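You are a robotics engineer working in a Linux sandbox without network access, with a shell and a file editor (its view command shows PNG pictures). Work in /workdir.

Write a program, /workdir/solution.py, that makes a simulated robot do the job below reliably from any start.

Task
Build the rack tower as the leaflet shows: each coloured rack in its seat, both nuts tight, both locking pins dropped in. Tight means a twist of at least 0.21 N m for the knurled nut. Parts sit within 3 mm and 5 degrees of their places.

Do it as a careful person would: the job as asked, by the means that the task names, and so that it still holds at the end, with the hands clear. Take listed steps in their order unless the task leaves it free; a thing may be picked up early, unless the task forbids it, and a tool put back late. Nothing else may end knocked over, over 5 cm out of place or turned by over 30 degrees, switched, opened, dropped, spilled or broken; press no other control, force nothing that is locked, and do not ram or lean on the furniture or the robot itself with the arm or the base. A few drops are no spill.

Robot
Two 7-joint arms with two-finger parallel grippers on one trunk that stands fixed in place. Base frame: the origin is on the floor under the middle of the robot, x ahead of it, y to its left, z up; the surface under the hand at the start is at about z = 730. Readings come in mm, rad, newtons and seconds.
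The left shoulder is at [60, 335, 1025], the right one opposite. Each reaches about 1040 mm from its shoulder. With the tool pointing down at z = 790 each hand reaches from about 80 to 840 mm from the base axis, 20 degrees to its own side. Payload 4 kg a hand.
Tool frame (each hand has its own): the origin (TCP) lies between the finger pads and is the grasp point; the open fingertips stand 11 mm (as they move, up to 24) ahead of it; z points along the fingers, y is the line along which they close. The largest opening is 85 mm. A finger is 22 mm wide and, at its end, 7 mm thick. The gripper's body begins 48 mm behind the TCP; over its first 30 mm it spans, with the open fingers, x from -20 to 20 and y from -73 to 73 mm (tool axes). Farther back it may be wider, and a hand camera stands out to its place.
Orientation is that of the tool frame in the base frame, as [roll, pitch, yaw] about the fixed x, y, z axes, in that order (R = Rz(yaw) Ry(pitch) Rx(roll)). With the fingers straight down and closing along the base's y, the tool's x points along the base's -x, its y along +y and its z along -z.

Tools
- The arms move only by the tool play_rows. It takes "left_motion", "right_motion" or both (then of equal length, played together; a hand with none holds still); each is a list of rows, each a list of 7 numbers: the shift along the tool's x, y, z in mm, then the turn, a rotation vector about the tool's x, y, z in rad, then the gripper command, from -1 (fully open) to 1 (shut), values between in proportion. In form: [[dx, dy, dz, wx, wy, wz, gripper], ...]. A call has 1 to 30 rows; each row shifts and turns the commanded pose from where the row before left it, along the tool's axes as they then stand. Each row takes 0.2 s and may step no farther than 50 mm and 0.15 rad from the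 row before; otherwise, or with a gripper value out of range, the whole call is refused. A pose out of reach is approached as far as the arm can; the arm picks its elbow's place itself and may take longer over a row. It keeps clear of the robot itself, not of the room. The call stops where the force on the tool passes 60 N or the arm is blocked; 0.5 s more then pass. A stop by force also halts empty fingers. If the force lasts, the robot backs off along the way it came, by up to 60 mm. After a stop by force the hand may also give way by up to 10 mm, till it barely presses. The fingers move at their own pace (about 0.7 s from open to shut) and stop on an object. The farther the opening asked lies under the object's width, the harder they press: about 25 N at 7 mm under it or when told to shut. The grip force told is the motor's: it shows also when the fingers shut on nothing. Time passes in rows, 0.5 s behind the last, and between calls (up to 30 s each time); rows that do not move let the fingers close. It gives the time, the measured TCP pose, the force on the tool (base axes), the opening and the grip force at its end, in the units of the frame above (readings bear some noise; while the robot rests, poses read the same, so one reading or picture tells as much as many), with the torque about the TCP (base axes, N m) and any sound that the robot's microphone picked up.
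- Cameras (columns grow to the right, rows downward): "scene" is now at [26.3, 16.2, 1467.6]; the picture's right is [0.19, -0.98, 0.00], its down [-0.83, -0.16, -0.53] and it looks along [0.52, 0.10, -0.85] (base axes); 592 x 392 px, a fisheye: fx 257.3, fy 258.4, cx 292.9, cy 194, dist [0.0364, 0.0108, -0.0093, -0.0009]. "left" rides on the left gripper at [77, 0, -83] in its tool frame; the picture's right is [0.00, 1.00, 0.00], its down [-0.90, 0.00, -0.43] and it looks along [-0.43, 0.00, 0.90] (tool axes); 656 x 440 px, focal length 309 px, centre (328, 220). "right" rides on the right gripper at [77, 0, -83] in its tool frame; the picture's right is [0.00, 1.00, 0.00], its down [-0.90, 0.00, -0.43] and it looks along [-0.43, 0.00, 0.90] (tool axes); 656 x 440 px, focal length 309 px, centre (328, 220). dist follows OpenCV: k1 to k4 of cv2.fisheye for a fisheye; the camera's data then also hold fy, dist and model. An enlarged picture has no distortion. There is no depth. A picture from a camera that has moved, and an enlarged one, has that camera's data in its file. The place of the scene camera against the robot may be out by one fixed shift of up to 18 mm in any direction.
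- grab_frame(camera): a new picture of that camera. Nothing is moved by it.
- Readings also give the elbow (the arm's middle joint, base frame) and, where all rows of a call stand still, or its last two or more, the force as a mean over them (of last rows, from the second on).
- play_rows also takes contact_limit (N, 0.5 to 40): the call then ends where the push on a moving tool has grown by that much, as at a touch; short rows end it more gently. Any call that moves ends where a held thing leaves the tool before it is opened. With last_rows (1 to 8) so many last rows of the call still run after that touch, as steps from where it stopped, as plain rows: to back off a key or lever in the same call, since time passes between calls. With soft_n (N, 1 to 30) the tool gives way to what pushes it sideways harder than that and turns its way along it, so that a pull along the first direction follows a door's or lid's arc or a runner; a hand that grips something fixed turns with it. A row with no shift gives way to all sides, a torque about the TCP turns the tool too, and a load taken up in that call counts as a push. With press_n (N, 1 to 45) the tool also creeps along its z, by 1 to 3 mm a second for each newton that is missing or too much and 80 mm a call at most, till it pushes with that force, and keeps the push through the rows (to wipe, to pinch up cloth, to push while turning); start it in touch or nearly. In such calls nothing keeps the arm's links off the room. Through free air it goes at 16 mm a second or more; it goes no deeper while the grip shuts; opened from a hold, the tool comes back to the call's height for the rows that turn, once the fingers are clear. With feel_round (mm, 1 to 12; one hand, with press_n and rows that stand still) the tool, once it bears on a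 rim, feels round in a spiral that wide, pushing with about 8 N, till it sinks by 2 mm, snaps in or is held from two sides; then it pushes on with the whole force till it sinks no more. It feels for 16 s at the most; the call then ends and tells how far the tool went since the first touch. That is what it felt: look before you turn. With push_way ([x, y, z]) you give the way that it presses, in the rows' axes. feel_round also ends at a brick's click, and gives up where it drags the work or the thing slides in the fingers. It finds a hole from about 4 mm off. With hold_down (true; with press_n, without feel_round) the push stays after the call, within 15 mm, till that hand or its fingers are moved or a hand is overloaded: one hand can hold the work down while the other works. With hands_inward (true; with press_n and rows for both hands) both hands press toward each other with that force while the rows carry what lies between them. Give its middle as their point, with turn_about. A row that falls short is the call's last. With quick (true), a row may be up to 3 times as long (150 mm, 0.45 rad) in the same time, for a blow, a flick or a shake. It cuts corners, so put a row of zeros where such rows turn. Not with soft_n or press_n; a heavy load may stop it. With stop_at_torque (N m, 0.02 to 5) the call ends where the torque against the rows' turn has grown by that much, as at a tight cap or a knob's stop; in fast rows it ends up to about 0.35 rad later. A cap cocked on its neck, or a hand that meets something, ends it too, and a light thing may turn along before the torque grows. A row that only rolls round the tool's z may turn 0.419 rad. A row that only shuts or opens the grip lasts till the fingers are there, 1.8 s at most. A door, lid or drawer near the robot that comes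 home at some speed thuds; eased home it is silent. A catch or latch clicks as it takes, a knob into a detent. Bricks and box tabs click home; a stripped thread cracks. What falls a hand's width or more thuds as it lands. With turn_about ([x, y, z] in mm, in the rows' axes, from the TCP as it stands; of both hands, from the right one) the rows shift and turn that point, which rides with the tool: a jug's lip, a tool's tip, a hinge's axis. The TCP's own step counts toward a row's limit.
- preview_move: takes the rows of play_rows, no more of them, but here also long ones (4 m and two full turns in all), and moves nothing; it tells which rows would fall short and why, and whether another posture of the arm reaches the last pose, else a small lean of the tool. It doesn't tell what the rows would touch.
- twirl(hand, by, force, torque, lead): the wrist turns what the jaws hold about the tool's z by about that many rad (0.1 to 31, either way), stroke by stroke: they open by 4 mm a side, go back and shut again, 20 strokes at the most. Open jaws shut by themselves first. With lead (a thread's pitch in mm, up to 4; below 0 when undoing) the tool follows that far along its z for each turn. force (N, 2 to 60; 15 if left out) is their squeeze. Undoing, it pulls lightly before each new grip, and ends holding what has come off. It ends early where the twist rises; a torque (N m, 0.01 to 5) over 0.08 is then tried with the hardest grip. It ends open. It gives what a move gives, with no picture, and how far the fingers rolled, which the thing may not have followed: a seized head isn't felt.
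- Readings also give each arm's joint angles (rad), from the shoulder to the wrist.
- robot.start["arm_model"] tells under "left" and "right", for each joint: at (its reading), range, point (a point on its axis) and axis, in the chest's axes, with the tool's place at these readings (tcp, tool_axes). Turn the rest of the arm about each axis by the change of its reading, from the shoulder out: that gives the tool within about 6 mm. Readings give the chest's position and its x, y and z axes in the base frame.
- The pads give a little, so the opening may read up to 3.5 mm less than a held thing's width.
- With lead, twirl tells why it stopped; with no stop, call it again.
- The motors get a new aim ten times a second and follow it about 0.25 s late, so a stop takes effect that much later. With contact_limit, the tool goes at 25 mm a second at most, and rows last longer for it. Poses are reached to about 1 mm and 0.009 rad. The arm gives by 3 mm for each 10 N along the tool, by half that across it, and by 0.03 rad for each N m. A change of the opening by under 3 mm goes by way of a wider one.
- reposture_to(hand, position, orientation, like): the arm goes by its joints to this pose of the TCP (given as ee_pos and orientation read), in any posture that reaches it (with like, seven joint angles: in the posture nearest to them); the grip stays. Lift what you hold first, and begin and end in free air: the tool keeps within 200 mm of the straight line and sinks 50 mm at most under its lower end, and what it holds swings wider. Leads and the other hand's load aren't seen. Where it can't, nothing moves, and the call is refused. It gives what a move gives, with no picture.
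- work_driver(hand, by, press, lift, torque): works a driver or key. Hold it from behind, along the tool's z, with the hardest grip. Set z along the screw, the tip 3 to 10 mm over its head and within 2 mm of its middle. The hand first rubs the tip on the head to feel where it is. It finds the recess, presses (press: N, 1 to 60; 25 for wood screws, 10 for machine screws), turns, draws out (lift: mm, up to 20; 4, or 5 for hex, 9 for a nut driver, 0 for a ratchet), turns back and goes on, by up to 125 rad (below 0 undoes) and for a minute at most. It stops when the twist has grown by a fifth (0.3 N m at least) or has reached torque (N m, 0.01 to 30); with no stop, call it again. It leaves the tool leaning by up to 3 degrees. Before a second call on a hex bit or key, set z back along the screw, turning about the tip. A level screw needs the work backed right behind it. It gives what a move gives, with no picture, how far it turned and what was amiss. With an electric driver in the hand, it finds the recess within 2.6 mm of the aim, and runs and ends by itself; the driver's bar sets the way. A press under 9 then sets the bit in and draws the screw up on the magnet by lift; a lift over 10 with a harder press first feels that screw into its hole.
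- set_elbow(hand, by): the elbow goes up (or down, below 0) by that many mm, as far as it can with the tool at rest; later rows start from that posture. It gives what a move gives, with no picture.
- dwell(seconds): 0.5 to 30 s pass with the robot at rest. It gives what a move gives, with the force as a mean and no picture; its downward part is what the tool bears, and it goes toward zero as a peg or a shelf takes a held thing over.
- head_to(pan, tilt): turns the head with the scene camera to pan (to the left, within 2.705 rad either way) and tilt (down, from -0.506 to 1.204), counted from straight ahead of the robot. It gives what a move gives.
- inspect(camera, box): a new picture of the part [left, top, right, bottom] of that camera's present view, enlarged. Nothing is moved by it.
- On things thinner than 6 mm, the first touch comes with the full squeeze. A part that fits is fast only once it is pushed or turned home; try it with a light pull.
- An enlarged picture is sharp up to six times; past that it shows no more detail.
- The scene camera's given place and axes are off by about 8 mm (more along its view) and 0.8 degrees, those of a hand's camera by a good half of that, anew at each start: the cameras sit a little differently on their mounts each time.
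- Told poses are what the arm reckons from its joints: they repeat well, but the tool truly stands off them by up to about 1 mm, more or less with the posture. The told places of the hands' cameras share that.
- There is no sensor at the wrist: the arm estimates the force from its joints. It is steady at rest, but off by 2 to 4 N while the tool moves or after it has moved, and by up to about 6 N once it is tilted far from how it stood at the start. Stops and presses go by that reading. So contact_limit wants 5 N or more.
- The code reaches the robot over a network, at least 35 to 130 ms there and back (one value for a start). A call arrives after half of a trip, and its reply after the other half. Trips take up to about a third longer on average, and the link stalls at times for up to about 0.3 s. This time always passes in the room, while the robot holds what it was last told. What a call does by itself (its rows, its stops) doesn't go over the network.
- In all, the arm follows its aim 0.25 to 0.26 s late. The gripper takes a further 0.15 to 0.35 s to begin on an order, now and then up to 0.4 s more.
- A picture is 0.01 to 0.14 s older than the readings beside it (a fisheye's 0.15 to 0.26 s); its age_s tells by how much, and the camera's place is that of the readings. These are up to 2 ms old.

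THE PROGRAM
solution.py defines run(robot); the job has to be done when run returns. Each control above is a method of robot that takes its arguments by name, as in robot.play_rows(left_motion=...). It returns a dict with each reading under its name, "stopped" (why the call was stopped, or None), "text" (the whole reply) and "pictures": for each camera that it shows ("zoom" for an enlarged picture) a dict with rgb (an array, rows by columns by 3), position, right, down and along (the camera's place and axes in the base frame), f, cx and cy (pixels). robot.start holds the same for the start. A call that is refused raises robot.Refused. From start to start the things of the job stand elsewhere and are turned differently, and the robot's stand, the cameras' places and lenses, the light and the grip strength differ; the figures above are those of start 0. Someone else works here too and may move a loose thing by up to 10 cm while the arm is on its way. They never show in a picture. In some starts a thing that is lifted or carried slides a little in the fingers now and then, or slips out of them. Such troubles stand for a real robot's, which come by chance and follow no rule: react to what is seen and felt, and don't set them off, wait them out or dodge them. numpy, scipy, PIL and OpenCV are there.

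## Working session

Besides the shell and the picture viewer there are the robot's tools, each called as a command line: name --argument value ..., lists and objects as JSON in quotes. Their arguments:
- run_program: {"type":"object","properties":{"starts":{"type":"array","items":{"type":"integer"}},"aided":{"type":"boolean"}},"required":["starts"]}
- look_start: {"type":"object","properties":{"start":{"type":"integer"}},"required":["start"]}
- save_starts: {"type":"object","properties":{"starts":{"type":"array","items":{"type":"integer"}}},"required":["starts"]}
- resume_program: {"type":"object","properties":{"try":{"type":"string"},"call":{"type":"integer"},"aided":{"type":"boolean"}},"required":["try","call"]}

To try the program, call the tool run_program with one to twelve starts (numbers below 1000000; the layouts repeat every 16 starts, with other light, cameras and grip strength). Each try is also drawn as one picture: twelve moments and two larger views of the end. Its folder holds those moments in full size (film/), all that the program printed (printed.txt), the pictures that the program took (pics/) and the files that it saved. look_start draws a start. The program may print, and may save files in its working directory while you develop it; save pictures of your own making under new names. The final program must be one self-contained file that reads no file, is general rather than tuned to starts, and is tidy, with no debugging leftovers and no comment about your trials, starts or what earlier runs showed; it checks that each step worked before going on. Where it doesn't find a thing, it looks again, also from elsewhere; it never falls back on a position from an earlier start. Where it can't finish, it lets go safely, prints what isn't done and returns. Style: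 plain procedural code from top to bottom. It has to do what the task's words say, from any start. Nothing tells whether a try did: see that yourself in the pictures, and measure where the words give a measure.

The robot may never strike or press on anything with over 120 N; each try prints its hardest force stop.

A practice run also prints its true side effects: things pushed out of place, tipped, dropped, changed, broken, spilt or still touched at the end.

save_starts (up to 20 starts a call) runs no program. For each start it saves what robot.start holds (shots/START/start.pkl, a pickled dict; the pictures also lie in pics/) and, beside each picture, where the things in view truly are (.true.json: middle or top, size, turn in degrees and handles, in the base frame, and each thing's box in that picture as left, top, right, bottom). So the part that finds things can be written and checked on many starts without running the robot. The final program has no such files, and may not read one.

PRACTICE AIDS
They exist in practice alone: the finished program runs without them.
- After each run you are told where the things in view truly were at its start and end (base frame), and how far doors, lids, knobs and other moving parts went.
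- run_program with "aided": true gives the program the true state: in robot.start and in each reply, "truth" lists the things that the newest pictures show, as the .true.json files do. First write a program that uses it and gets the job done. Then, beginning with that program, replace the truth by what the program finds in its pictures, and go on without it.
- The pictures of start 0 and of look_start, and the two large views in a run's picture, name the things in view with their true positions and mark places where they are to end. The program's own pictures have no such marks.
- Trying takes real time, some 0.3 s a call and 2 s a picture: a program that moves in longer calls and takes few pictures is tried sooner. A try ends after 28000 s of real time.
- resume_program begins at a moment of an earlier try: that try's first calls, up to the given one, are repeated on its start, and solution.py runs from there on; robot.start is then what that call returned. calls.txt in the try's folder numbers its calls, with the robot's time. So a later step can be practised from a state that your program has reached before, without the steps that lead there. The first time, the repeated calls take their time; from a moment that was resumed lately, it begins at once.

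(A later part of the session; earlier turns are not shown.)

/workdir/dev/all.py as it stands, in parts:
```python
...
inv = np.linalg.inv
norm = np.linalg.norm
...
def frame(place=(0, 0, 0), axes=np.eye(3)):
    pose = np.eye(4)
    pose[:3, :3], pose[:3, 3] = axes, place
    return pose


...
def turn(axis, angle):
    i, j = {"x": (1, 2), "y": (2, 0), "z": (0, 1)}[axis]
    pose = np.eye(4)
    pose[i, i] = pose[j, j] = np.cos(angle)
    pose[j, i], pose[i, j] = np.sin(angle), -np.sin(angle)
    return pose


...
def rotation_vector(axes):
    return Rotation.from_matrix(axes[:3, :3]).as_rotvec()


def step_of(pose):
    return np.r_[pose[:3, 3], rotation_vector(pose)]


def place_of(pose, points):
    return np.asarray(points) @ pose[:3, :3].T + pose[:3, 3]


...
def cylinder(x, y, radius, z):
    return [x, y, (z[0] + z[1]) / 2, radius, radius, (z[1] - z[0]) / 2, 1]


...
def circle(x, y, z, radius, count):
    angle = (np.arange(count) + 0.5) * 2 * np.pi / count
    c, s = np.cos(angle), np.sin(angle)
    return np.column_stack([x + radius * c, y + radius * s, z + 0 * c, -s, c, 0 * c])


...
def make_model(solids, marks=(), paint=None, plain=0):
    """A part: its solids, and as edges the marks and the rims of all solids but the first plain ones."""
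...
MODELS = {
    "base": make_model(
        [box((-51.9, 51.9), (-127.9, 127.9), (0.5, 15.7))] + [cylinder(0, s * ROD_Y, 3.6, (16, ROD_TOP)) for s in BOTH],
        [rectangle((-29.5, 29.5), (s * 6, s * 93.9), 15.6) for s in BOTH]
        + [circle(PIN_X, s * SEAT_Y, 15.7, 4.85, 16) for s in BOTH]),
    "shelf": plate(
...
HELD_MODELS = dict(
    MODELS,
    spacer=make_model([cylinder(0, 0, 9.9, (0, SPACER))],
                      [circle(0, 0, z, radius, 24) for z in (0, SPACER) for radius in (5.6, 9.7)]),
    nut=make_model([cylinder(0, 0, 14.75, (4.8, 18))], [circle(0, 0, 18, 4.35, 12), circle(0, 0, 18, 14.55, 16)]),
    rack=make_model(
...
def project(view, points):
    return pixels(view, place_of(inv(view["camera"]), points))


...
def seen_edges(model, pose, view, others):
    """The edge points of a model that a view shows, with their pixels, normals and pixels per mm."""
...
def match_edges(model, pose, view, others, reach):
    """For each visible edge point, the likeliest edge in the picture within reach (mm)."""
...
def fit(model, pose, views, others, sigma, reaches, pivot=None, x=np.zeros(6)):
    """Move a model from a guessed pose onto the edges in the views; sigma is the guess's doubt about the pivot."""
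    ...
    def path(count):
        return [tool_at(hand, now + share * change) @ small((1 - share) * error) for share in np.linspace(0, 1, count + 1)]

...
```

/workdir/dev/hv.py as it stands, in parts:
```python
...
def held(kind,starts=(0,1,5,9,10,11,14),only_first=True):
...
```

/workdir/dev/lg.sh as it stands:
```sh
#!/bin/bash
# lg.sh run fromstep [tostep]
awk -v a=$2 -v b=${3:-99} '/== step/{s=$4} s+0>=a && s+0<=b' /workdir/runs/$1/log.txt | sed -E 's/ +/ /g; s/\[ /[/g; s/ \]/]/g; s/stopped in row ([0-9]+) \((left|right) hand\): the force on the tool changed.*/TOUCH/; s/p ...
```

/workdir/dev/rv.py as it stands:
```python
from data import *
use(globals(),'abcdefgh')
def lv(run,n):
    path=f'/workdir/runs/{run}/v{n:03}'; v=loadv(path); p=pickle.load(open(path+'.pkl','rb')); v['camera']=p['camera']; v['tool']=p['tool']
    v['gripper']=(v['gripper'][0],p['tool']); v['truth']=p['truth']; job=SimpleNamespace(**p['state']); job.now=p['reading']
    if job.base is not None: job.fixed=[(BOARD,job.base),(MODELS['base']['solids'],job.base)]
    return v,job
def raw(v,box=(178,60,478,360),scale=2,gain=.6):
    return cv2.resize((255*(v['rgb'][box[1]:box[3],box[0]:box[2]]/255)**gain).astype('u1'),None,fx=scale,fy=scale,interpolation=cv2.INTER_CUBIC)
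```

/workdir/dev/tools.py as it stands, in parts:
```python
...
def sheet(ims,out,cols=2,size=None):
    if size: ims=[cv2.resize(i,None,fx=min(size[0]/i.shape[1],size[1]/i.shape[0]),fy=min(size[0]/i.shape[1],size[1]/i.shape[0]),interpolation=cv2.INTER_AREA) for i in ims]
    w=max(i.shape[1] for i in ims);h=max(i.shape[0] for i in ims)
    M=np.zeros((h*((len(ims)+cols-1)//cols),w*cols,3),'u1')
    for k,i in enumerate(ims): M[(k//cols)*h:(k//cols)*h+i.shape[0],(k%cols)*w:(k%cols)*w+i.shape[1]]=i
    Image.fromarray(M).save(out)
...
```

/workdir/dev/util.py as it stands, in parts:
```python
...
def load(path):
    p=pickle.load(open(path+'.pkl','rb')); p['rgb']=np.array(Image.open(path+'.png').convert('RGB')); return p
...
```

```bash
cd /workdir; cat dev/data.py dev/tools.py dev/t_v.py dev/t_h.py dev/sub.py dev/par.sh; free -m; df -h /workdir | tail -1; du -sh runs
```

```text
import sys,time; sys.path.insert(0,'/workdir/dev')
from tools import *
def run_of(s): return f'/workdir/runs/00{7+(s>7)}_start{s}'
def views_of(s): return [loadv(f[:-4]) for f in sorted(glob.glob(run_of(s)+'/[cs]_*.pkl'))]
def truth_of(s):
    B,truth=pickle.load(open(run_of(s)+'/truth.pkl','rb')); out=[]
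    for t in truth:
        if not any(o['name']==t['name'] and np.linalg.norm(np.subtract(o['centre'],t['centre']))<6 for o in out): out.append(t)
    return B,out
def calibrated(s):
    views=views_of(s); d=pickle.load(open(f'/workdir/dev/cal/{s}.pkl','rb'))
    for v,c in zip(views,d['cams']): v['camera']=c
    return views,d['base'],d['mounts']
KIND={'tower shelf':'shelf','tower top plate':'top plate','tower spacer':'spacer','locking pin':'pin'}
def true_pose(t,others):
    g=sys.modules['tools'].G; kind=KIND.get(t['name'],'rack'); M=g['MODELS'][kind]; R=g['turn']('z',np.radians(t['yaw']+90))
    if kind=='spacer' and t['tilt']>45: R=g['turn']('z',np.radians(t['yaw']))@g['turn']('y',np.pi/2)
    P=g['shift'](*t['centre'])@R@g['shift'](*-M['middle'])
    if kind in('rack','shelf','top plate') and t['tilt']>0:
        for _ in range(3):
            P=g['at_rest'](M,P,others[:1]); P=g['shift'](*(t['centre']-g['place_of'](P,M['middle']))[:2])@P
    return kind,P
import pickle, glob, json, sys, os
import numpy as np, cv2
from PIL import Image
np.set_printoptions(precision=3,suppress=True,linewidth=170)
def _x(): pass
def source(parts):
    return ''.join(open(f).read() for f in sorted(glob.glob('/workdir/src/*.py')) if os.path.basename(f)[0] in parts)
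def use(g,parts='abcdefghijklmnop'):
    exec(compile(source(parts),'/workdir/dev/all.py','exec'),g); open('/workdir/dev/all.py','w').write(source(parts)); globals()['G']=g
def loadv(path):
    p=pickle.load(open(path+'.pkl','rb')); p['rgb']=np.array(Image.open(path+'.png').convert('RGB')); s=p['reading']
    h=min(('left','right'),key=lambda h:np.linalg.norm(p['position']-s[h+'_ee_pos']))
    T=G['frame'](s[h+'_ee_pos'],G['Rotation'].from_euler('xyz',s[h+'_orientation']).as_matrix())
    v=G['make_view'](p,h,T,s[h+'_gripper_width']); v['name']=path; v['reading']=s; return v
def draw(v,items,others=[],scale=2,crop=None,gain=1.0):
    im=cv2.resize((255*(v['rgb']/255)**gain).astype('u1'),None,fx=scale,fy=scale,interpolation=cv2.INTER_CUBIC)
    al=[]
    for model,pose in items:
        _,uv,_,_=G['seen_edges'](model,pose,v,others); al.append(uv)
        for u in (uv+.5)*scale-.5: cv2.circle(im,(int(round(u[0]*8)),int(round(u[1]*8))),7,(255,40,0) if not model.get('red') else (0,255,0),-1,cv2.LINE_AA,3)
    if crop is not None and len(np.vstack(al)):
        uv=np.vstack(al)*scale; lo=np.maximum(uv.min(0)-crop,0).astype(int); hi=(uv.max(0)+crop).astype(int); im=im[lo[1]:hi[1],lo[0]:hi[0]]
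    return im
def sheet(ims,out,cols=2,size=None):
    if size: ims=[cv2.resize(i,None,fx=min(size[0]/i.shape[1],size[1]/i.shape[0]),fy=min(size[0]/i.shape[1],size[1]/i.shape[0]),interpolation=cv2.INTER_AREA) for i in ims]
    w=max(i.shape[1] for i in ims);h=max(i.shape[0] for i in ims)
    M=np.zeros((h*((len(ims)+cols-1)//cols),w*cols,3),'u1')
    for k,i in enumerate(ims): M[(k//cols)*h:(k//cols)*h+i.shape[0],(k%cols)*w:(k%cols)*w+i.shape[1]]=i
    Image.fromarray(M).save(out)
def drawm(v,items,others=[],scale=3,crop=15,gain=0.8):
    "green: supported edge points, red: not"
    im=cv2.resize((255*(v['rgb']/255)**gain).astype('u1'),None,fx=scale,fy=scale,interpolation=cv2.INTER_CUBIC); al=[np.zeros((0,2))]
    for model,pose in items:
        m=G['match_edges'](model,pose,v,others,1.2)
        if not m: continue
        uv=m['target']-m['normal']*m['offset'][:,None]; al.append(uv); ok=m['weight']*(np.abs(m['offset'])<np.maximum(1,.7*m['scale']))
        for u,o in zip((uv+.5)*scale-.5,ok): cv2.circle(im,(int(round(u[0]*8)),int(round(u[1]*8))),9,(0,255,0) if o>.5 else (255,0,0),-1,cv2.LINE_AA,3)
    uv=np.vstack(al)*scale
    if crop is not None and len(uv):
        lo=np.maximum(uv.min(0)-crop*scale,0).astype(int); hi=(uv.max(0)+crop*scale).astype(int); im=im[lo[1]:hi[1],lo[0]:hi[0]]
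    return im
from rv import *
# t_v.py run:n:x,y,z:halfsize ...  crops about a world point
ims=[]
for a in sys.argv[1:]:
    run,n,p,h=a.split(':'); v,job=lv(run,int(n)); p=np.array(list(map(float,p.split(',')))); uv=project(v,p[None])[0]; r=int(float(h)*v['f']/norm(p-v['camera'][:3,3]))
    im=np.pad(v['rgb'],((300,300),(300,300),(0,0))); u,w=(uv+300).astype(int); c=im[max(w-r,0):w+r,max(u-r,0):u+r]
    ims.append(cv2.resize((255*(c/255)**.8).astype('u1'),(280,280),interpolation=cv2.INTER_CUBIC) if c.size else np.zeros((280,280,3),'u1'))
sheet(ims,'view/a.png',4)
from rv import *
ims=[]
for a in sys.argv[1:]:
    run,n=a.split(':'); v,job=lv(run,int(n)); im=raw(v,(198,120,458,380),1.5)
    if job.held:
        k=job.held['thing']['kind']; _,uv,_,_=seen_edges(HELD_MODELS[k],v['tool']@job.held['pose'],v,[])
        for u in (uv-(198,120)+.5)*1.5-.5: cv2.circle(im,(int(u[0]*8),int(u[1]*8)),5,(255,255,0),-1,cv2.LINE_AA,3)
    ims.append(im)
sheet(ims,'view/a.png',3)
def sub(p,*pairs):
    p='/workdir/'+p; s=open(p).read()
    for a,b in pairs:
        if isinstance(a,tuple): i=s.index(a[0]); a=s[i:s.index(a[1],i)] if a[1] else s[i:]
        assert s.count(a)==1,(p,a[:60],s.count(a)); s=s.replace(a,b)
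    open(p,'w').write(s)
#!/bin/bash
# par.sh script args... : splits args in two halves
cd /workdir; s=$1; shift; a=("$@"); n=$(( (${#a[@]}+1)/2 ))
export OMP_NUM_THREADS=1 OPENBLAS_NUM_THREADS=1
python3 $s "${a[@]:0:$n}" > /tmp/a.txt 2>&1 &
python3 $s "${a[@]:$n}" > /tmp/b.txt 2>&1; wait; cat /tmp/a.txt /tmp/b.txt
               total        used        free      shared  buff/cache   available
Mem:            3984         367        3638          13         204        3617
Swap:              0           0           0
/dev/vda        252G  3.6G   78G   5% /
2.1G	runs
```

```bash
cd /workdir; for r in 013_start0 013_start2 013_start7 013_start9 013_start12 013_start15; do echo "#### $r"; W=150 dev/lg.sh $r 18 19 | grep -v "seat \[" | cut -c1-130; done
```

```text
#### 013_start0
1484 == step 18 call 499 ('pin', 'pin', (-38, 50, 8))
1484 take pin [654 -323 743] right cost 0.2 lean [0 -24 0] seat
1489 v83 track pin [654 -323 743] [0.2 -2.4 0 0 0.1 0] sup 0.61 true[-60 0 -1] tilt 1
1489 #504 c12 F [-0.2 2 3.2] w 35.3 
1496 took True w 16.0
1502 v84 in_hand [-0.1 -0.1 0.3 1.2 0 0.5] sup 0.73 0.1s true[39 -103 -139] tilt 0
1504 #512 c10 F [0 -0.7 6.7] w 16.0 
1512 left 0.1 off [-0.6 -0.3 0.1 -0.1 0 0]
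1525 v87 seat check False [0.6 0.7 0 0 0 0] sup 0.64 true[39 -101 37] tilt 0
1525 == step 19 call 524 ('pin', 'pin', (-38, -50, 8))
1525 take pin [595 -324 743] right cost 0.0 lean [0 -12 0] seat
1535 v88 track pin [595 -324 743] [1.1 -0.6 0 0 -0.3 0] sup 0.54 true[-1 -1 -1] tilt 1
1535 #531 c12 F [-1.5 2 0.8] w 34.9 
1542 took True w 16.0
1549 v89 in_hand [-3.9 0 6.3 0.1 0 0] sup 0.67 0.1s true[3 -2 6] tilt 0
1552 v90 in_hand [0 0 0 0.1 0 0] sup 0.61 0.1s true[4 -1 7] tilt 1
1554 #543 c10 F [-3.6 2.3 4.1] w 16.0 
1562 left -1.9 off [-2.1 -0.1 -1.9 -0.1 0.1 -0.3]
1567 v91 seat check False [1.6 -0.2 0 0 0.1 0] sup 0.74 true[1 0 0] tilt 0
1574 END cpu 172 calls 551 views 91
#### 013_start2
1645 == step 18 call 620 ('pin', 'pin', (-38, 50, 8))
1645 take pin [604 -225 741] right cost 0.2 lean [0 -24 0] seat
1651 v119 track pin [604 -225 741] [0.2 -2.2 0 0.2 -0.1 0] sup 0.50 true[-60 1 1] tilt 2
1670 STOCK v123 4 views 2s {} pin[545 -226 831]/2/0.70 pin[604 -226 830]/2/0.71
1670 took False w 85.1
1670 take pin [546 -224 742] right cost 0.2 lean [0 -24 0] seat
1679 v124 track pin [546 -224 742] [-0.7 0.2 0 0 0.1 0] sup 0.71 true[0 -1 0] tilt 2
1679 #645 c12 F [0.4 -2 -0.3] w 35.3 
1686 took True w 16.0
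1693 v125 in_hand [-2.1 0.1 2.9 0 0 0] sup 0.77 0.1s true[1 1 4] tilt 0
1693 INJECT [-2 1.5]
1695 v126 in_hand [0 -0.1 0 0.1 0 0] sup 0.75 0.1s true[1 0 4] tilt 0
1695 INJECT [-2 1.5]
1697 #656 c10 F [-0.5 -5.7 0.4] w 16.0 
1705 left -2.3 off [-0.1 -0.6 -2.3 0.2 0.2 -0.1]
1708 v127 seat check False [-1.1 1.3 0 0 0 0] sup 0.67 true[-1 1 0] tilt 0
1708 == step 19 call 660 ('pin', 'pin', (-38, -50, 8))
1708 take pin [605 -223 741] right cost 0.1 lean [0 -12 0] seat
1716 v128 track pin [605 -223 741] [2.6 -0.2 0 -0.2 -0.7 0] sup 0.65 true[-85 356 42] tilt 0
1716 #665 c12 F [1 -1.3 -0.8] w 34.6 
1722 took True w 15.6
1729 v129 in_hand [-0.1 0.1 0.2 -0.1 0 0] sup 0.59 0.1s true[38 0 -136] tilt 0
1729 INJECT [-2.2 1.2]
1732 v130 in_hand [-1.6 -0.2 2.8 0 0 0] sup 0.77 0.1s true[42 -2 -135] tilt 0
1732 INJECT [-2.2 1.2]
1734 #676 c10 F [0.3 -5.6 0.2] w 15.6 
1742 left -1.8 off [-0.4 -0.3 -1.8 0.2 0 0.2]
1746 v131 seat check False [-0.1 1.5 0 0 0 0] sup 0.67 true[39 0 37] tilt 0
1753 END cpu 213 calls 684 views 131
#### 013_start7
1751 == step 18 call 600 ('pin', 'pin', (-38, 50, 8))
1751 take pin [705 -324 743] right cost 0.2 lean [0 -24 0] seat
1755 v106 track pin [705 -324 743] [0.1 -2.1 0 0 -0.2 0] sup 0.63 true[-60 1 -1] tilt 2
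1755 #605 c12 F [0.8 1.3 2.3] w 35.3 
1762 took True w 16.0
1768 v107 in_hand [-0.2 0 0.1 0.9 0 0.4] sup 0.69 0.1s true[39 -102 -138] tilt 0
1769 #613 c10 F [1.3 3 4.7] w 16.0 
1777 left 0.7 off [1 0 0.7 0 -0.4 -0.5]
1780 v108 seat check False [0.1 0 0 0 0 0] sup 0.61 true[39 -100 37] tilt 0
1780 == step 19 call 617 ('pin', 'pin', (-38, -50, 8))
1780 take pin [645 -324 743] right cost 0.0 lean [0 -12 0] seat
1788 v109 track pin [645 -324 743] [-0.5 -2.1 0 0.1 0 0] sup 0.69 true[0 1 -1] tilt 2
1788 #622 c12 F [-1 1.3 0.6] w 35.6 
1797 took True w 15.7
1803 v110 in_hand [-3.7 0 6.6 -0.1 0 0] sup 0.78 0.1s true[2 0 5] tilt 1
1806 v111 in_hand [-0.1 0.1 -0.2 -0.1 0 0] sup 0.72 0.1s true[2 0 6] tilt 1
1807 #633 c10 F [-5.6 -0.4 1.4] w 15.7 
1815 left -1.9 off [-2.2 0.2 -1.9 0.1 -0.2 0.2]
1819 v112 seat check False [0.8 0.5 0 0 0 0] sup 0.73 true[1 0 0] tilt 0
1826 END cpu 189 calls 641 views 112
#### 013_start9
1360 == step 18 call 505 ('pin', 'pin', (-38, 50, 8))
1360 take pin [694 -277 741] right cost 2.0 lean [0 -55 0] seat
1370 v89 track pin [694 -277 741] [-1.7 2.1 0 0.6 -0.1 0] sup 0.62 true[2 1 1] tilt 2
1370 #512 c12 F [-0.5 -0.2 2.7] w 31.2 
1377 took True w 16.0
1383 v90 in_hand [0.4 0 0.4 0 0 0] sup 0.60 0.1s true[1 1 1] tilt 1
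1383 INJECT [-2 1.5]
1384 #520 c10 F [1.8 0 1.6] w 16.0 
1392 left -0.6 off [-0.4 -0.8 -0.6 0 0.1 0]
1396 v91 seat check False [-1.8 0.2 0 0 -0.1 0] sup 0.72 true[-1 0 0] tilt 0
1396 == step 19 call 524 ('pin', 'pin', (-38, -50, 8))
1396 take pin [754 -277 741] right cost 0.2 lean [0 -24 0] seat
1402 v92 track pin [754 -277 741] [-4.1 -0.2 0 0.3 0 0] sup 0.48 true[4 2 1] tilt 2
1421 STOCK v96 4 views 2s {} pin[753 -275 830]/2/0.82
1421 took False w 85.1
1421 take pin [755 -276 741] right cost 0.3 lean [0 -24 0] seat
1428 v97 track pin [755 -276 741] [-1.1 -1.3 0 -0.2 0.2 0] sup 0.68 true[1 2 1] tilt 2
1428 #549 c12 F [-1.2 -1.7 0.2] w 35.5 
1436 took True w 15.7
1441 v98 in_hand [-0.3 0.1 -0.2 0.6 0 0.3] sup 0.69 0.1s true[39 0 -137] tilt 0
1441 INJECT [-2.2 1.2]
1442 #557 c10 F [0.4 -0.1 0.8] w 15.7 
1450 left -1.8 off [1.1 0.2 -1.8 -0.1 -0.2 0.1]
1454 v99 seat check False [-0.7 0.4 0 0 0 0] sup 0.64 true[38 0 37] tilt 0
1462 END cpu 162 calls 565 views 99
#### 013_start12
2483 == step 18 call 562 ('pin', 'pin', (-38, 50, 8))
2483 take pin [597 -425 743] right cost 0.0 lean [0 -12 0] seat
2489 v98 track pin [597 -425 743] [-3.3 0.5 0 1.3 0.5 0] sup 0.65 true[1 1 -1] tilt 2
2489 #567 c12 F [-1.6 0.8 1.5] w 35.4 
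2496 took True w 16.0
2507 v99 in_hand [-2.5 -0.1 3.4 0.5 0 0.1] sup 0.68 0.1s true[0 1 3] tilt 1
2507 INJECT [-2 1.5]
2510 v100 in_hand [-0.2 0.2 0.1 0 0 0] sup 0.68 0.1s true[-1 2 3] tilt 0
2510 INJECT [-2 1.5]
2511 #580 c10 F [-0.6 -0.4 2.4] w 16.0 
2519 left -2.2 off [0.2 -1 -2.2 0 0 0.3]
2523 v101 seat check False [-1.2 1.1 0 0 0 0] sup 0.79 true[-2 1 0] tilt 1
2523 == step 19 call 584 ('pin', 'pin', (-38, -50, 8))
2523 take pin [656 -423 742] right cost 0.0 lean [0 -12 0] seat
2532 v102 track pin [656 -423 742] [-2.4 -1.8 0 0.4 0.3 0] sup 0.68 true[-83 357 41] tilt 0
2532 #589 c12 F [-3.1 1.7 1.6] w 35.4 
2538 took True w 15.6
2544 v103 in_hand [-0.3 0 -0.1 0.1 0 0] sup 0.49 0.1s true[37 -2 -138] tilt 0
2544 INJECT [-2.2 1.2]
2547 v104 in_hand [-0.2 -0.1 -0.1 0.2 0 0] sup 0.46 0.1s true[38 -1 -138] tilt 0
2547 INJECT [-2.2 1.2]
2549 #601 c10 F [-3.8 -0.3 6.9] w 15.6 
2556 left 0.3 off [0.1 1.6 0.3 0.4 -0.2 0.1]
2562 v105 seat check False [-1.1 0.2 0 0 0 0] sup 0.77 true[37 -1 37] tilt 0
2568 END cpu 181 calls 609 views 105
#### 013_start15
1404 == step 18 call 488 ('pin', 'pin', (-38, 50, 8))
1404 take pin [596 -224 741] left cost 0.2 lean [0 -24 0] seat
1418 v87 track pin [596 -224 741] [-0.9 -3.2 0 -0.1 0.2 0] sup 0.76 true[0 2 1] tilt 2
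1418 #495 c12 F [0.7 0.3 0.4] w 35.1 
1424 took True w 16.0
1430 v88 in_hand [-0.6 0.1 -0.4 -0.1 0 0] sup 0.41 0.2s true[0 1 1] tilt 1
1430 INJECT [-2 1.5]
1432 #503 c10 F [0.4 0.2 2.2] w 16.0 
1440 left -0.9 off [0.4 -1.2 -0.9 -0.1 0 -0.3]
1444 v89 seat check False [-1.7 0.4 0 0 0 0] sup 0.82 true[-1 0 0] tilt 0
1444 == step 19 call 507 ('pin', 'pin', (-38, -50, 8))
1444 take pin [655 -225 741] right cost 0.2 lean [0 -24 0] seat
1454 v90 track pin [655 -225 741] [-1.1 -0.6 0 0.5 0.3 0] sup 0.65 true[-84 358 42] tilt 0
1454 #514 c12 F [-1.6 0.9 -0.9] w 35.1 
1461 took True w 15.6
1466 v91 in_hand [-0.4 0 -0.1 -0.2 0 -0.1] sup 0.72 0.1s true[39 2 -139] tilt 0
1466 INJECT [-2.2 1.2]
1468 #522 c10 F [0.3 -0.7 1.6] w 15.6 
1476 left -1.2 off [0.3 0.1 -1.2 0.2 0.1 -0.2]
1480 v92 seat check False [-1 1.2 0 0 0 0] sup 0.64 true[38 1 37] tilt 0
1488 END cpu 173 calls 530 views 92
```

```bash
cd /workdir; W=150 dev/lg.sh 013_start6 18 19 | grep -v "seat \[" | cut -c1-130 | head -70; cd dev; python3 t_h.py 013_start0:84 013_start0:89 013_start0:90 013_start7:110 013_start15:88 013_start12:103; mv view/a.png ../view/a.png 2>/dev/null; ls ../view | head
```

```text
2046 == step 18 call 470 ('pin', 'pin', (-38, 50, 8))
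2046 take pin [595 -372 742] right cost 0.0 lean [0 -12 0] seat
2059 v82 track pin [595 -372 742] [-1.3 -1.9 0 0.4 0.2 0] sup 0.53 true[1 0 0] tilt 2
2059 #477 c12 F [2 -0.7 1.4] w 35.2 
2067 took True w 16.0
2074 v83 in_hand [-3.1 0 3.2 0.4 0 0.1] sup 0.68 0.1s true[2 0 3] tilt 1
2077 v84 in_hand [-2.7 0.1 3.4 0.3 0 0.1] sup 0.76 0.1s true[3 0 8] tilt 1
2080 v85 in_hand [-1.1 0.1 3.1 -0.2 0 0] sup 0.64 0.1s true[4 0 11] tilt 1
2084 v86 in_hand [-0.3 0.1 -0.3 -0.2 0 0] sup 0.64 0.1s true[4 2 10] tilt 1
2085 #495 c10 F [-3.8 -2.6 1.8] w 16.0 TOUCH
2092 left 47.0 off [-2.2 -0.5 47 0 0.2 -0.2]
2095 v87 in_hand [-0.4 0 -0.2 0.4 0 0.1] sup 0.61 0.1s true[1 0 11] tilt 3
2097 #501 c10 F [-3.5 0.1 2.8] w 16.0 TOUCH
2103 left 47.1 off [-1.8 -0.6 47.1 -0.1 0.1 -0.1]
2107 v88 in_hand [0.7 0.1 0.4 0 0 0] sup 0.64 0.1s true[4 2 10] tilt 1
2109 #507 c10 F [-3.3 -1.3 3.4] w 16.0 TOUCH
2115 left 46.8 off [-1.7 0.1 46.8 0.2 0.1 -0.2]
2119 v89 in_hand [-0.7 0.1 -0.5 0.1 0 0] sup 0.45 0.2s true[-1 -1 10] tilt 5
2120 #513 c10 F [0.9 -1.8 1.1] w 16.0 TOUCH
2123 left 148.8 off [-0.1 1.5 148.8 0.2 0 0.2]
2127 v90 in_hand [1.1 0.1 0.7 -0.1 0 0] sup 0.56 0.1s true[1 0 11] tilt 3
2128 #519 c10 F [-3.1 -0.2 2.7] w 16.0 TOUCH
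2134 left 46.3 off [-0.7 -0.7 46.3 -0.1 -0.1 -0.3]
2139 v91 in_hand [-2.4 -0.1 -0.3 0.3 0 0.1] sup 0.42 0.2s true[-1 -3 11] tilt 6
2141 #526 c10 F [0.3 -1.1 1.5] w 16.0 TOUCH
2143 left 147.9 off [1.1 1.1 147.9 0.3 -0.2 0.4]
2147 v92 in_hand [-2.2 0.1 -0.4 -0.6 0 -0.2] sup 0.64 0.1s true[5 4 12] tilt 3
2148 #532 c10 F [-0.7 -0.3 1.2] w 16.0 TOUCH
2153 left 92.8 off [-1 0 92.8 0.3 -0.1 -0.1]
2156 v93 in_hand [-0.5 -0.1 3.7 0.8 0 0.1] sup 0.40 0.2s true[-2 -5 16] tilt 10
2159 v94 in_hand [-0.2 0 0 -0.2 0 0] sup 0.38 0.2s true[-3 -5 15] tilt 10
2161 #541 c10 F [0.2 -6 6.9] w 16.0 
2169 left 1.7 off [1.8 -4.6 1.7 -0.2 -0.2 -0.2]
2182 v97 sighting [-1.4 5.2 -1.2 1.1 -0.1 0] sup 0.35 vs 0.34 true[-9 -48 -11] tilt 18
2204 STOCK v101 4 views 26s {} pin[358 175 739]/91/0.58
2204 v101 seat check False [-1.7 2.6 0 0 0 0] sup 0.25 true[-11 -44 -12] tilt 18
2204 take pin [358 264 740] right cost 9.2 lean [0 90 0] relay [410 174 740]
2236 v102 track pin [358 264 740] [-0.6 -3.2 0 0 0 -0.6] sup 0.63 true[164 -136 84] tilt 18
2236 #574 c12 F [0.3 -2.8 4] w 15.2 
2262 STOCK v106 4 views 25s {} pin[358 273 739]/90/0.57
2262 took False w 85.2
2262 take pin [358 362 740] right cost 8.4 lean [0 75 0] relay [410 174 740]
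2292 v107 track pin [358 362 740] [-1 -1.7 0 0 0 0.2] sup 0.63 true[164 -235 84] tilt 18
2292 #598 c12 F [-0.7 -1 1.7] w 14.4 
2320 STOCK v111 4 views 27s {} pin[357 384 741]/90/0.52
2320 took False w 85.2
2320 take pin [357 295 741] left cost 2.0 lean [0 -55 0] seat
2358 v112 track pin [357 295 741] [-0.3 -4 0.4 -0.2 0 0.1] sup 0.58 true[164 -344 82] tilt 18
2358 #624 c12 F [2.4 -0.2 0.6] w 31.6 
2386 STOCK v116 4 views 7s {} pin[358 278 739]/90/0.61
2386 took False w 84.8
2386 take pin [358 189 738] right cost 8.1 lean [0 105 0] relay [410 174 740]
2405 v117 track pin [358 189 738] [-0.1 -0.9 0 0 0 0.2] sup 0.46 true[163 -242 84] tilt 18
2405 #650 c12 F [-1.1 0 2] w 15.2 
2436 STOCK v121 4 views 31s {} pin[357 364 741]/90/0.56
2436 took False w 85.2
2436 take pin [357 275 741] left cost 4.0 lean [0 -68 0] seat
2479 v122 track pin [357 275 741] [-0.5 -4.3 0.1 0 0 0] sup 0.47 true[164 -324 82] tilt 18
2479 #678 c12 F [0.9 -1.5 -0.3] w 31.2 
2507 STOCK v126 4 views 8s {} pin[358 368 738]/88/0.55
2507 took False w 85.2
2507 take pin [358 279 735] left cost 4.6 lean [0 -55 0] seat
2521 v127 track pin [358 279 735] [-1.5 2 0.2 -0.1 0 -0.6] sup 0.53 true[163 -334 85] tilt 19
2521 #702 c12 F [2.1 -0.2 1.1] w 30.8 
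2549 STOCK v131 4 views 8s {} pin[358 389 738]/90/0.53
2549 took False w 85.2
2549 take pin [358 300 739] left cost 4.9 lean [0 -68 0] seat
2564 v132 track pin [358 300 739] [-0.5 -0.5 0.6 -0.2 0 0.3] sup 0.56 true[164 -352 85] tilt 19
2564 #726 c12 F [2.5 0.5 2.1] w 30.8 
2591 STOCK v136 4 views 8s {} pin[358 369 738]/90/0.62
a.png
all_left_0.png
all_left_1.png
all_right_0.png
all_right_1.png
all_scene_0.png
all_scene_1.png
b.png
c.pngTraceback (most recent call last):
  File "/workdir/dev/t_h.py", line 9, in <module>
    sheet(ims,'view/a.png',3)
    ~~~~~^^^^^^^^^^^^^^^^^^^^
  File "/workdir/dev/tools.py", line 29, in sheet
    Image.fromarray(M).save(out)
    ~~~~~~~~~~~~~~~~~~~~~~~^^^^^
    fp = builtins.open(filename, "w+b")
FileNotFoundError: [Errno 2] No such file or directory: 'view/a.png'
```

```bash
cd /workdir; python3 dev/t_h.py 013_start0:84 013_start0:89 013_start0:90 013_start7:110 013_start15:88 013_start12:103
```

```text
(no output)
```

View /workdir/view/a.png

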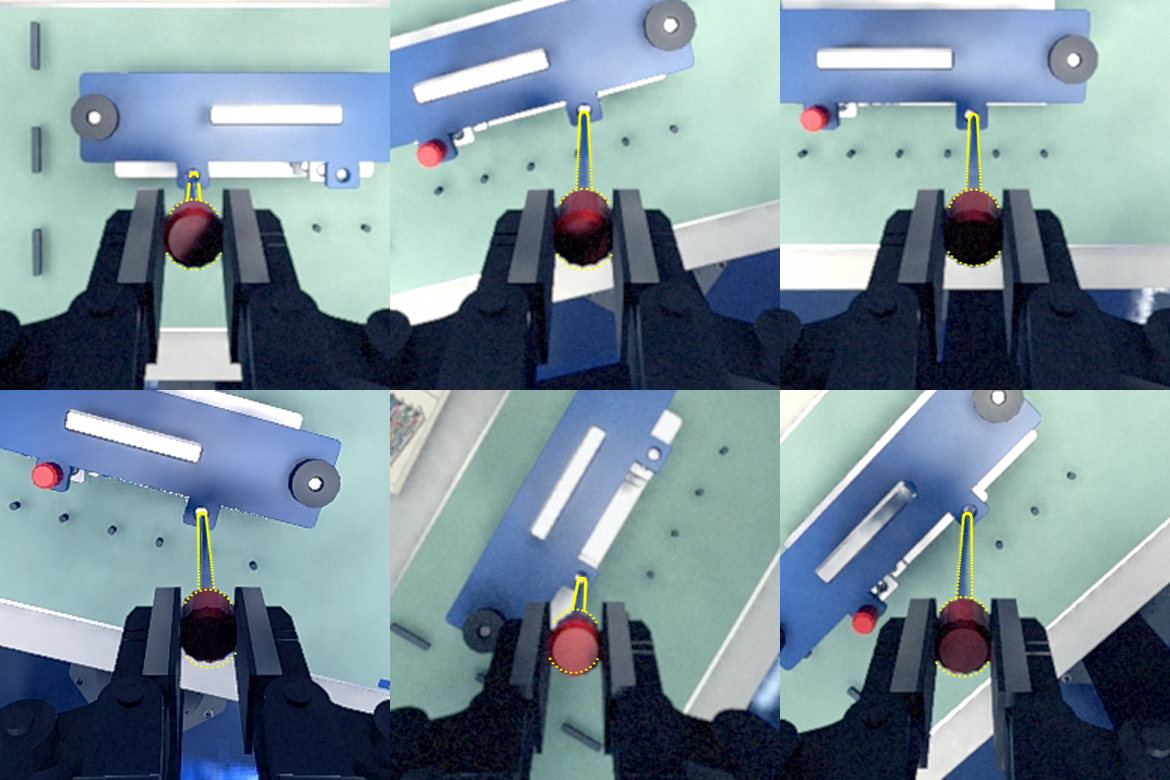

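```bash
cd /workdir; cat > dev/t_ph.py <<'E'
from rv import *
import re
L=[]
for run in sorted(os.listdir('runs')):
    if not run.startswith(('012','013')) or not os.path.exists(f'runs/{run}/log.txt'): continue
    on=False; first=False
    for l in open(f'runs/{run}/log.txt'):
        if ' take ' in l: on=' take pin' in l and 'seat' in l; first=True
        m=re.search(r' v(\d+) in_hand',l)
        if m and on and first: L.append((run,int(m.group(1)))); first=False
pickle.dump(L,open('/tmp/pinviews.pkl','wb')); print(len(L))
ims=[]
for run,n in L[:]:
    v,job=lv(run,n); P=v['tool']@job.held['pose']
    T=[t for t in v['truth'] if 'pin' in t['name']]; mid=place_of(P,MODELS['pin']['middle'])
    t=min(T,key=lambda t:norm(mid-t['centre'])) if T else None
    print(run,n,np.degrees(rotation_vector(job.held['grip']['pose']@turn('x',np.pi))).round(), (t['centre']-mid).round(1) if t is not None and norm(t['centre']-mid)<30 else '', t and t['size'])
    c=project(v,place_of(P,np.array([[0,0,169.]])))[0].astype(int); s=4
    box_=(c[0]-36,c[1]-36,c[0]+36,c[1]+36); im=raw(v,box_,s,0.5)
    _,uv,_,_=seen_edges(HELD_MODELS['pin'],P,v,[])
    for u in (uv-box_[:2]+.5)*s-.5: cv2.circle(im,(int(u[0]*8),int(u[1]*8)),8,(255,255,0),-1,cv2.LINE_AA,3)
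    ims.append(im)
sheet(ims[:16],'view/a.png',4)
E
python3 dev/t_ph.py
```

```text
27
012_start0 101 [-0. -0. 90.]  [82.0, 53.0, 44.0]Traceback (most recent call last):
  File "/workdir/dev/t_ph.py", line 19, in <module>
    box_=(c[0]-36,c[1]-36,c[0]+36,c[1]+36); im=raw(v,box_,s,0.5)
                                               ~~~^^^^^^^^^^^^^^
  File "/workdir/dev/rv.py", line 9, in raw
    return cv2.resize((255*(v['rgb'][box[1]:box[3],box[0]:box[2]]/255)**gain).astype('u1'),None,fx=scale,fy=scale,interpolation=cv2.INTER_CUBIC)
           ~~~~~~~~~~^^^^^^^^^^^^^^^^^^^^^^^^^^^^^^^^^^^^^^^^^^^^^^^^^^^^^^^^^^^^^^^^^^^^^^^^^^^^^^^^^^^^^^^^^^^^^^^^^^^^^^^^^^^^^^^^^^^^^^^^^^^
cv2.error: OpenCV(4.12.0) /io/opencv/modules/imgproc/src/resize.cpp:4208: error: (-215:Assertion failed) !ssize.empty() in function 'resize'
```

View /workdir/view/a.png

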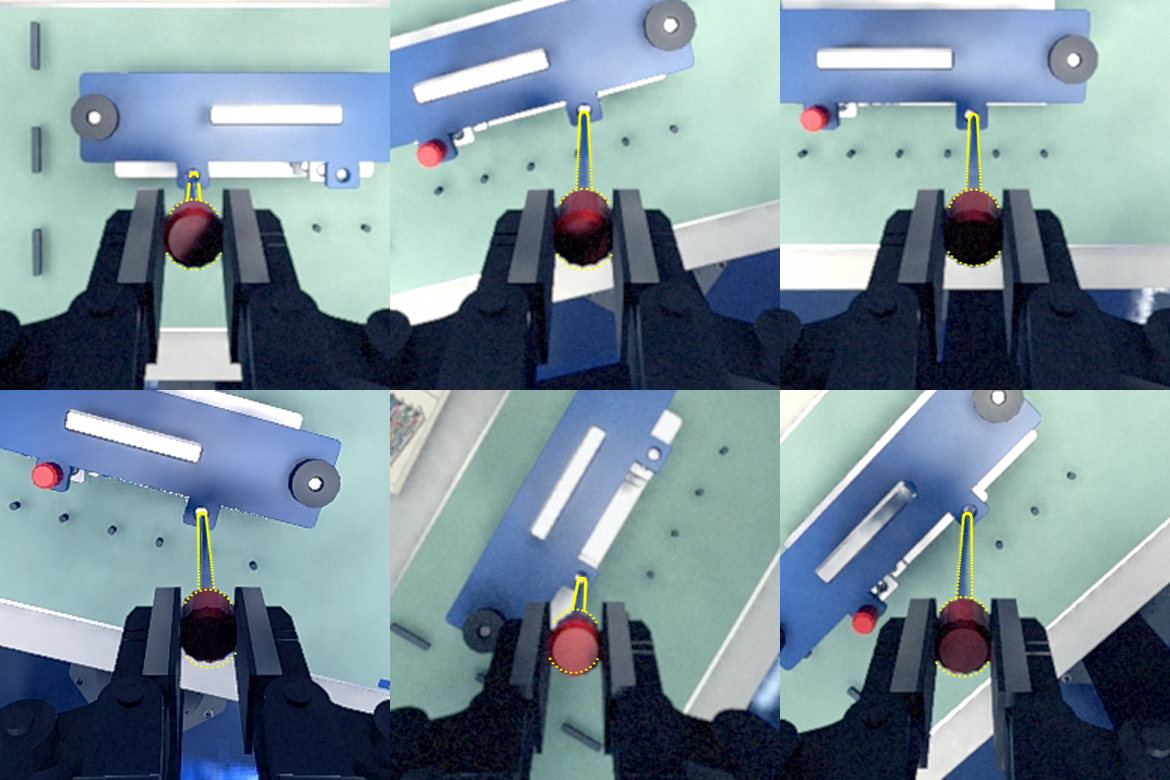

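```bash
cd /workdir; sed -i "s/' take pin' in l/' take pin [' in l/; s/if 'pin' in t\['name'\]/if 'locking' in t['name']/" dev/t_ph.py; python3 dev/t_ph.py
```

```text
17
012_start10 88 [ -0. -24.  -0.] [-1.   2.1 -0.6] [16.0, 16.0, 178.0]
012_start5 121 [ -0. -24.  -0.] [ 0.6 -0.7 -0.5] [16.0, 16.0, 178.0]
012_start5 125 [ -0. -12.  -0.] [-0.3 -0.5  0.8] [16.0, 16.0, 178.0]
013_start0 84 [ -0. -24.  -0.]  [16.0, 16.0, 178.0]
013_start0 89 [ -0. -12.  -0.] [ 0.2 -1.1 -0.9] [16.0, 16.0, 178.0]
013_start12 99 [ -0. -12.  -0.] [-1.1 -1.  -1. ] [16.0, 16.0, 178.0]
013_start12 103 [ -0. -12.  -0.]  [16.0, 16.0, 178.0]
013_start15 88 [ -0. -24.  -0.] [-0.9  1.4  1.3] [16.0, 16.0, 178.0]
013_start15 91 [ -0. -24.  -0.]  [16.0, 16.0, 178.0]
013_start2 125 [ -0. -24.  -0.] [0.5 0.5 0. ] [16.0, 16.0, 178.0]
013_start2 129 [ -0. -12.  -0.]  [16.0, 16.0, 178.0]
013_start6 83 [ -0. -12.  -0.] [-0.8 -0.2 -0.3] [16.0, 16.0, 178.0]
013_start6 159 [ -0. -12.  -0.] [-0.4 -1.7 -1. ] [16.0, 16.0, 178.0]
013_start7 107 [ -0. -24.  -0.]  [16.0, 16.0, 178.0]
013_start7 110 [ -0. -12.  -0.] [-0. -1. -2.] [16.0, 16.0, 178.0]
013_start9 90 [ -0. -55.  -0.] [1.5 1.5 1.2] [16.0, 16.0, 178.0]
013_start9 98 [ -0. -24.  -0.]  [16.0, 16.0, 178.0]
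```

View /workdir/view/a.png

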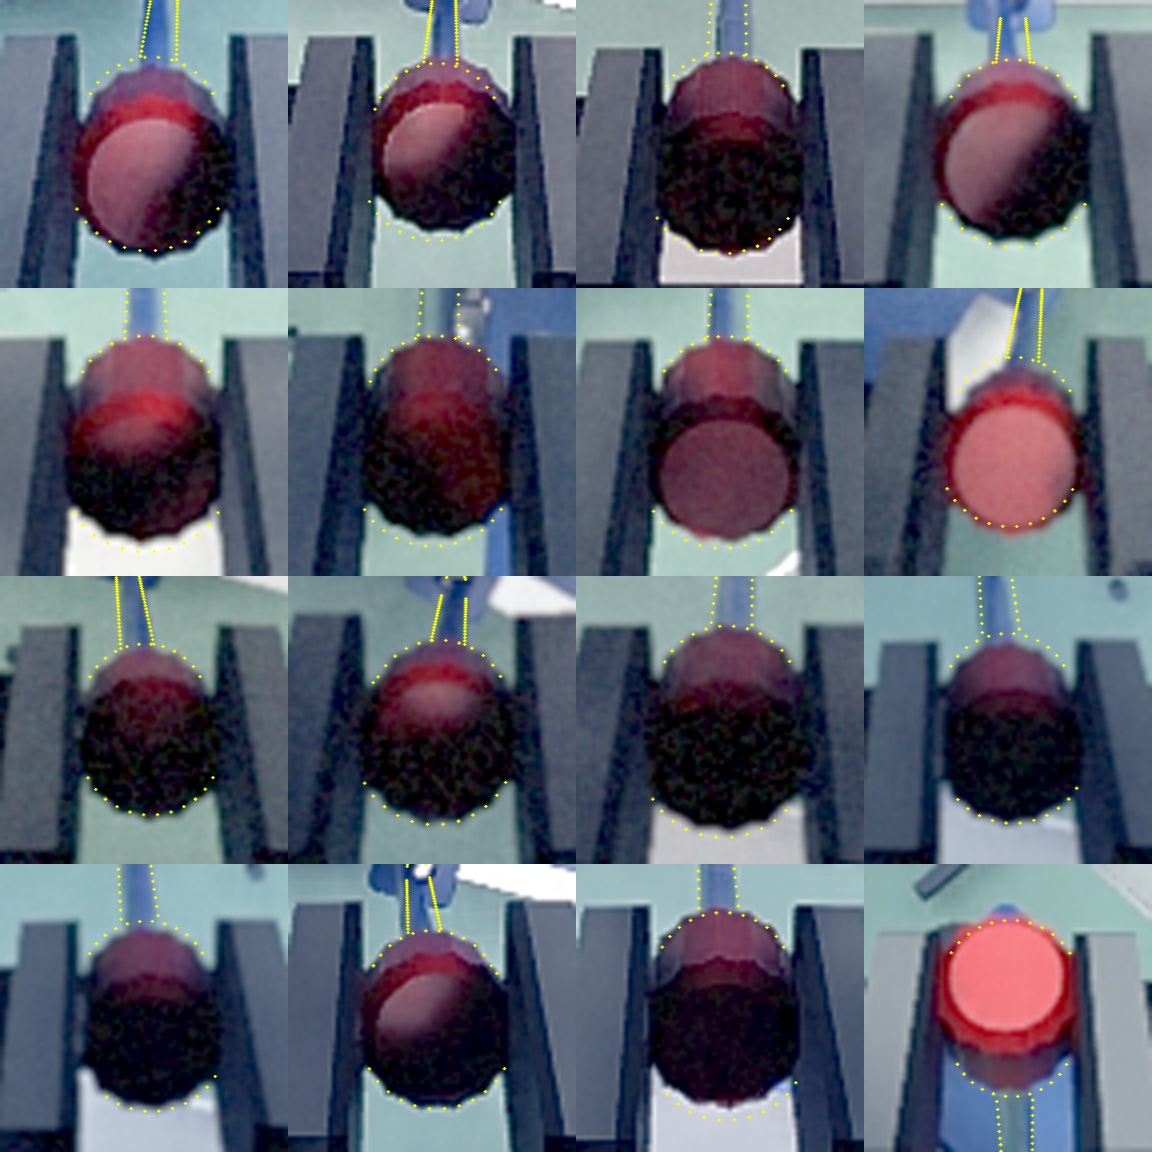

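```bash
cd /workdir; cat > dev/t_ph2.py <<'E'
from rv import *
L=pickle.load(open('/tmp/pinviews.pkl','rb')); D=[lv(*x) for x in L]
res=[]
for r,z0,z1 in product((7.3,7.6,7.9),(160,161,162,163),(174,175,176,177)):
    M=make_model([cylinder(0,0,r,(z0,z1))]); S=[];O=[]
    for v,job in D:
        P=v['tool']@job.held['pose']; pads=frame(place_of(P,(0,0,169)),P[:3,:3])
        Q=fit(M,P,[v],[],(1,1,.001,1e-5,1e-5,1e-5),(2,1.5,1,1),pads)
        m=match_edges(M,Q,v,[],1.0); w=m['weight']; S.append(np.sqrt((w*(m['offset']/m['scale'])**2).sum()/w.sum())); O.append(step_of(inv(P)@Q)[:2])
    res.append((np.mean(S),r,z0,z1,np.mean(O,0),np.std(O,0)))
for x in sorted(res,key=lambda x:x[0])[:12]: print(*x)
E
python3 dev/t_ph2.py
```

```text
0.178608962398618 7.9 162 176 [-0.167 -0.117] [0.57  0.376]
0.19504957489163474 7.9 161 175 [-0.476 -0.131] [0.626 0.317]
0.2039051442534664 7.6 162 177 [ 0.007 -0.123] [0.546 0.308]
0.2097865085785664 7.9 163 177 [ 0.126 -0.123] [0.557 0.444]
0.21373377540483945 7.9 163 176 [-0.096 -0.142] [0.562 0.337]
0.21745091652058784 7.9 160 175 [-0.518 -0.047] [0.646 0.407]
0.21746562900736033 7.6 160 176 [-0.386 -0.117] [0.605 0.296]
0.22096743586053233 7.6 161 177 [-0.086 -0.097] [0.559 0.34 ]
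0.23509789340683554 7.9 160 174 [-0.702 -0.085] [0.658 0.314]
0.2351521555861226 7.6 161 176 [-0.302 -0.116] [0.567 0.267]
0.23516889531459736 7.9 161 176 [-0.279 -0.114] [0.59  0.447]
0.2419920695533086 7.9 162 175 [-0.343 -0.148] [0.558 0.319]
```

```bash
cd /workdir
grep -l "left the tool" runs/*/log.txt; for r in $(grep -l "left the tool" runs/01[23]*/log.txt | xargs -n1 dirname | xargs -n1 basename); do echo "### $r"; grep -B3 -A2 "left the tool" runs/$r/log.txt | grep -E "take |left the tool|STOCK|took" | sed -E 's/ +/ /g' | cut -c1-150; done; python3 dev/t_v.py 013_start14:{75,76,77,78}:481,-164,755:70 013_start14:{93,94,95,96}:502,80,788:80 013_start2:{41,42,43,44}:678,-19,760:70
```

```text
runs/012_start0/log.txt
runs/012_start10/log.txt
runs/012_start14/log.txt
runs/013_start14/log.txt
runs/013_start2/log.txt
runs/013_start7/log.txt
### 012_start0
582 took True w 6.1
582 #394 play_rows {} F [0. 1.9 0.3] w 0.0 stopped in row 8 (left hand): the held thing left the tool; the commanded pose is now the measured one
595 STOCK 3 views 3s {}
717 took True w 52.7
717 #488 play_rows {} F [-2.4 4.3 0.1] w 0.0 stopped in row 17 (right hand): the held thing left the tool; the commanded pose is now the measured one 
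736 STOCK 3 views 1s {}
### 012_start10
1080 took True w 16.1
1080 #464 play_rows {} F [-0.5 1.5 4.2] w 0.0 stopped in row 9 (right hand): the held thing left the tool; the commanded pose is now the measured one
1097 STOCK 3 views 4s {'pin': 1}
### 012_start14
243 took True w 45.9
243 #153 play_rows {} F [ 1.8 -1.2 -1.4] w 0.0 stopped in row 28 (left hand): the held thing left the tool; the commanded pose is now the measured one
262 STOCK 3 views 1s {}
### 013_start14
951 took True w 53.1
951 #422 play_rows {} F [ 4.1 0.1 -1.2] w 0.0 stopped in row 10 (left hand): the held thing left the tool; the commanded pose is now the measured one
1174 #511 play_rows {} F [ 2.1 -4.6 -3.3] w 0.7 stopped in row 8 (left hand): the held thing left the tool; the commanded pose is now the measured one
### 013_start2
450 took True w 52.8
450 #196 play_rows {} F [-0.4 -0.1 0.8] w 0.0 stopped in row 10 (right hand): the held thing left the tool; the commanded pose is now the measured one
### 013_start7
1163 took True w 29.2
1163 #490 play_rows {} F [ 2.2 -3.2 1.4] w 0.0 stopped in row 8 (right hand): the held thing left the tool; the commanded pose is now the measured one
```

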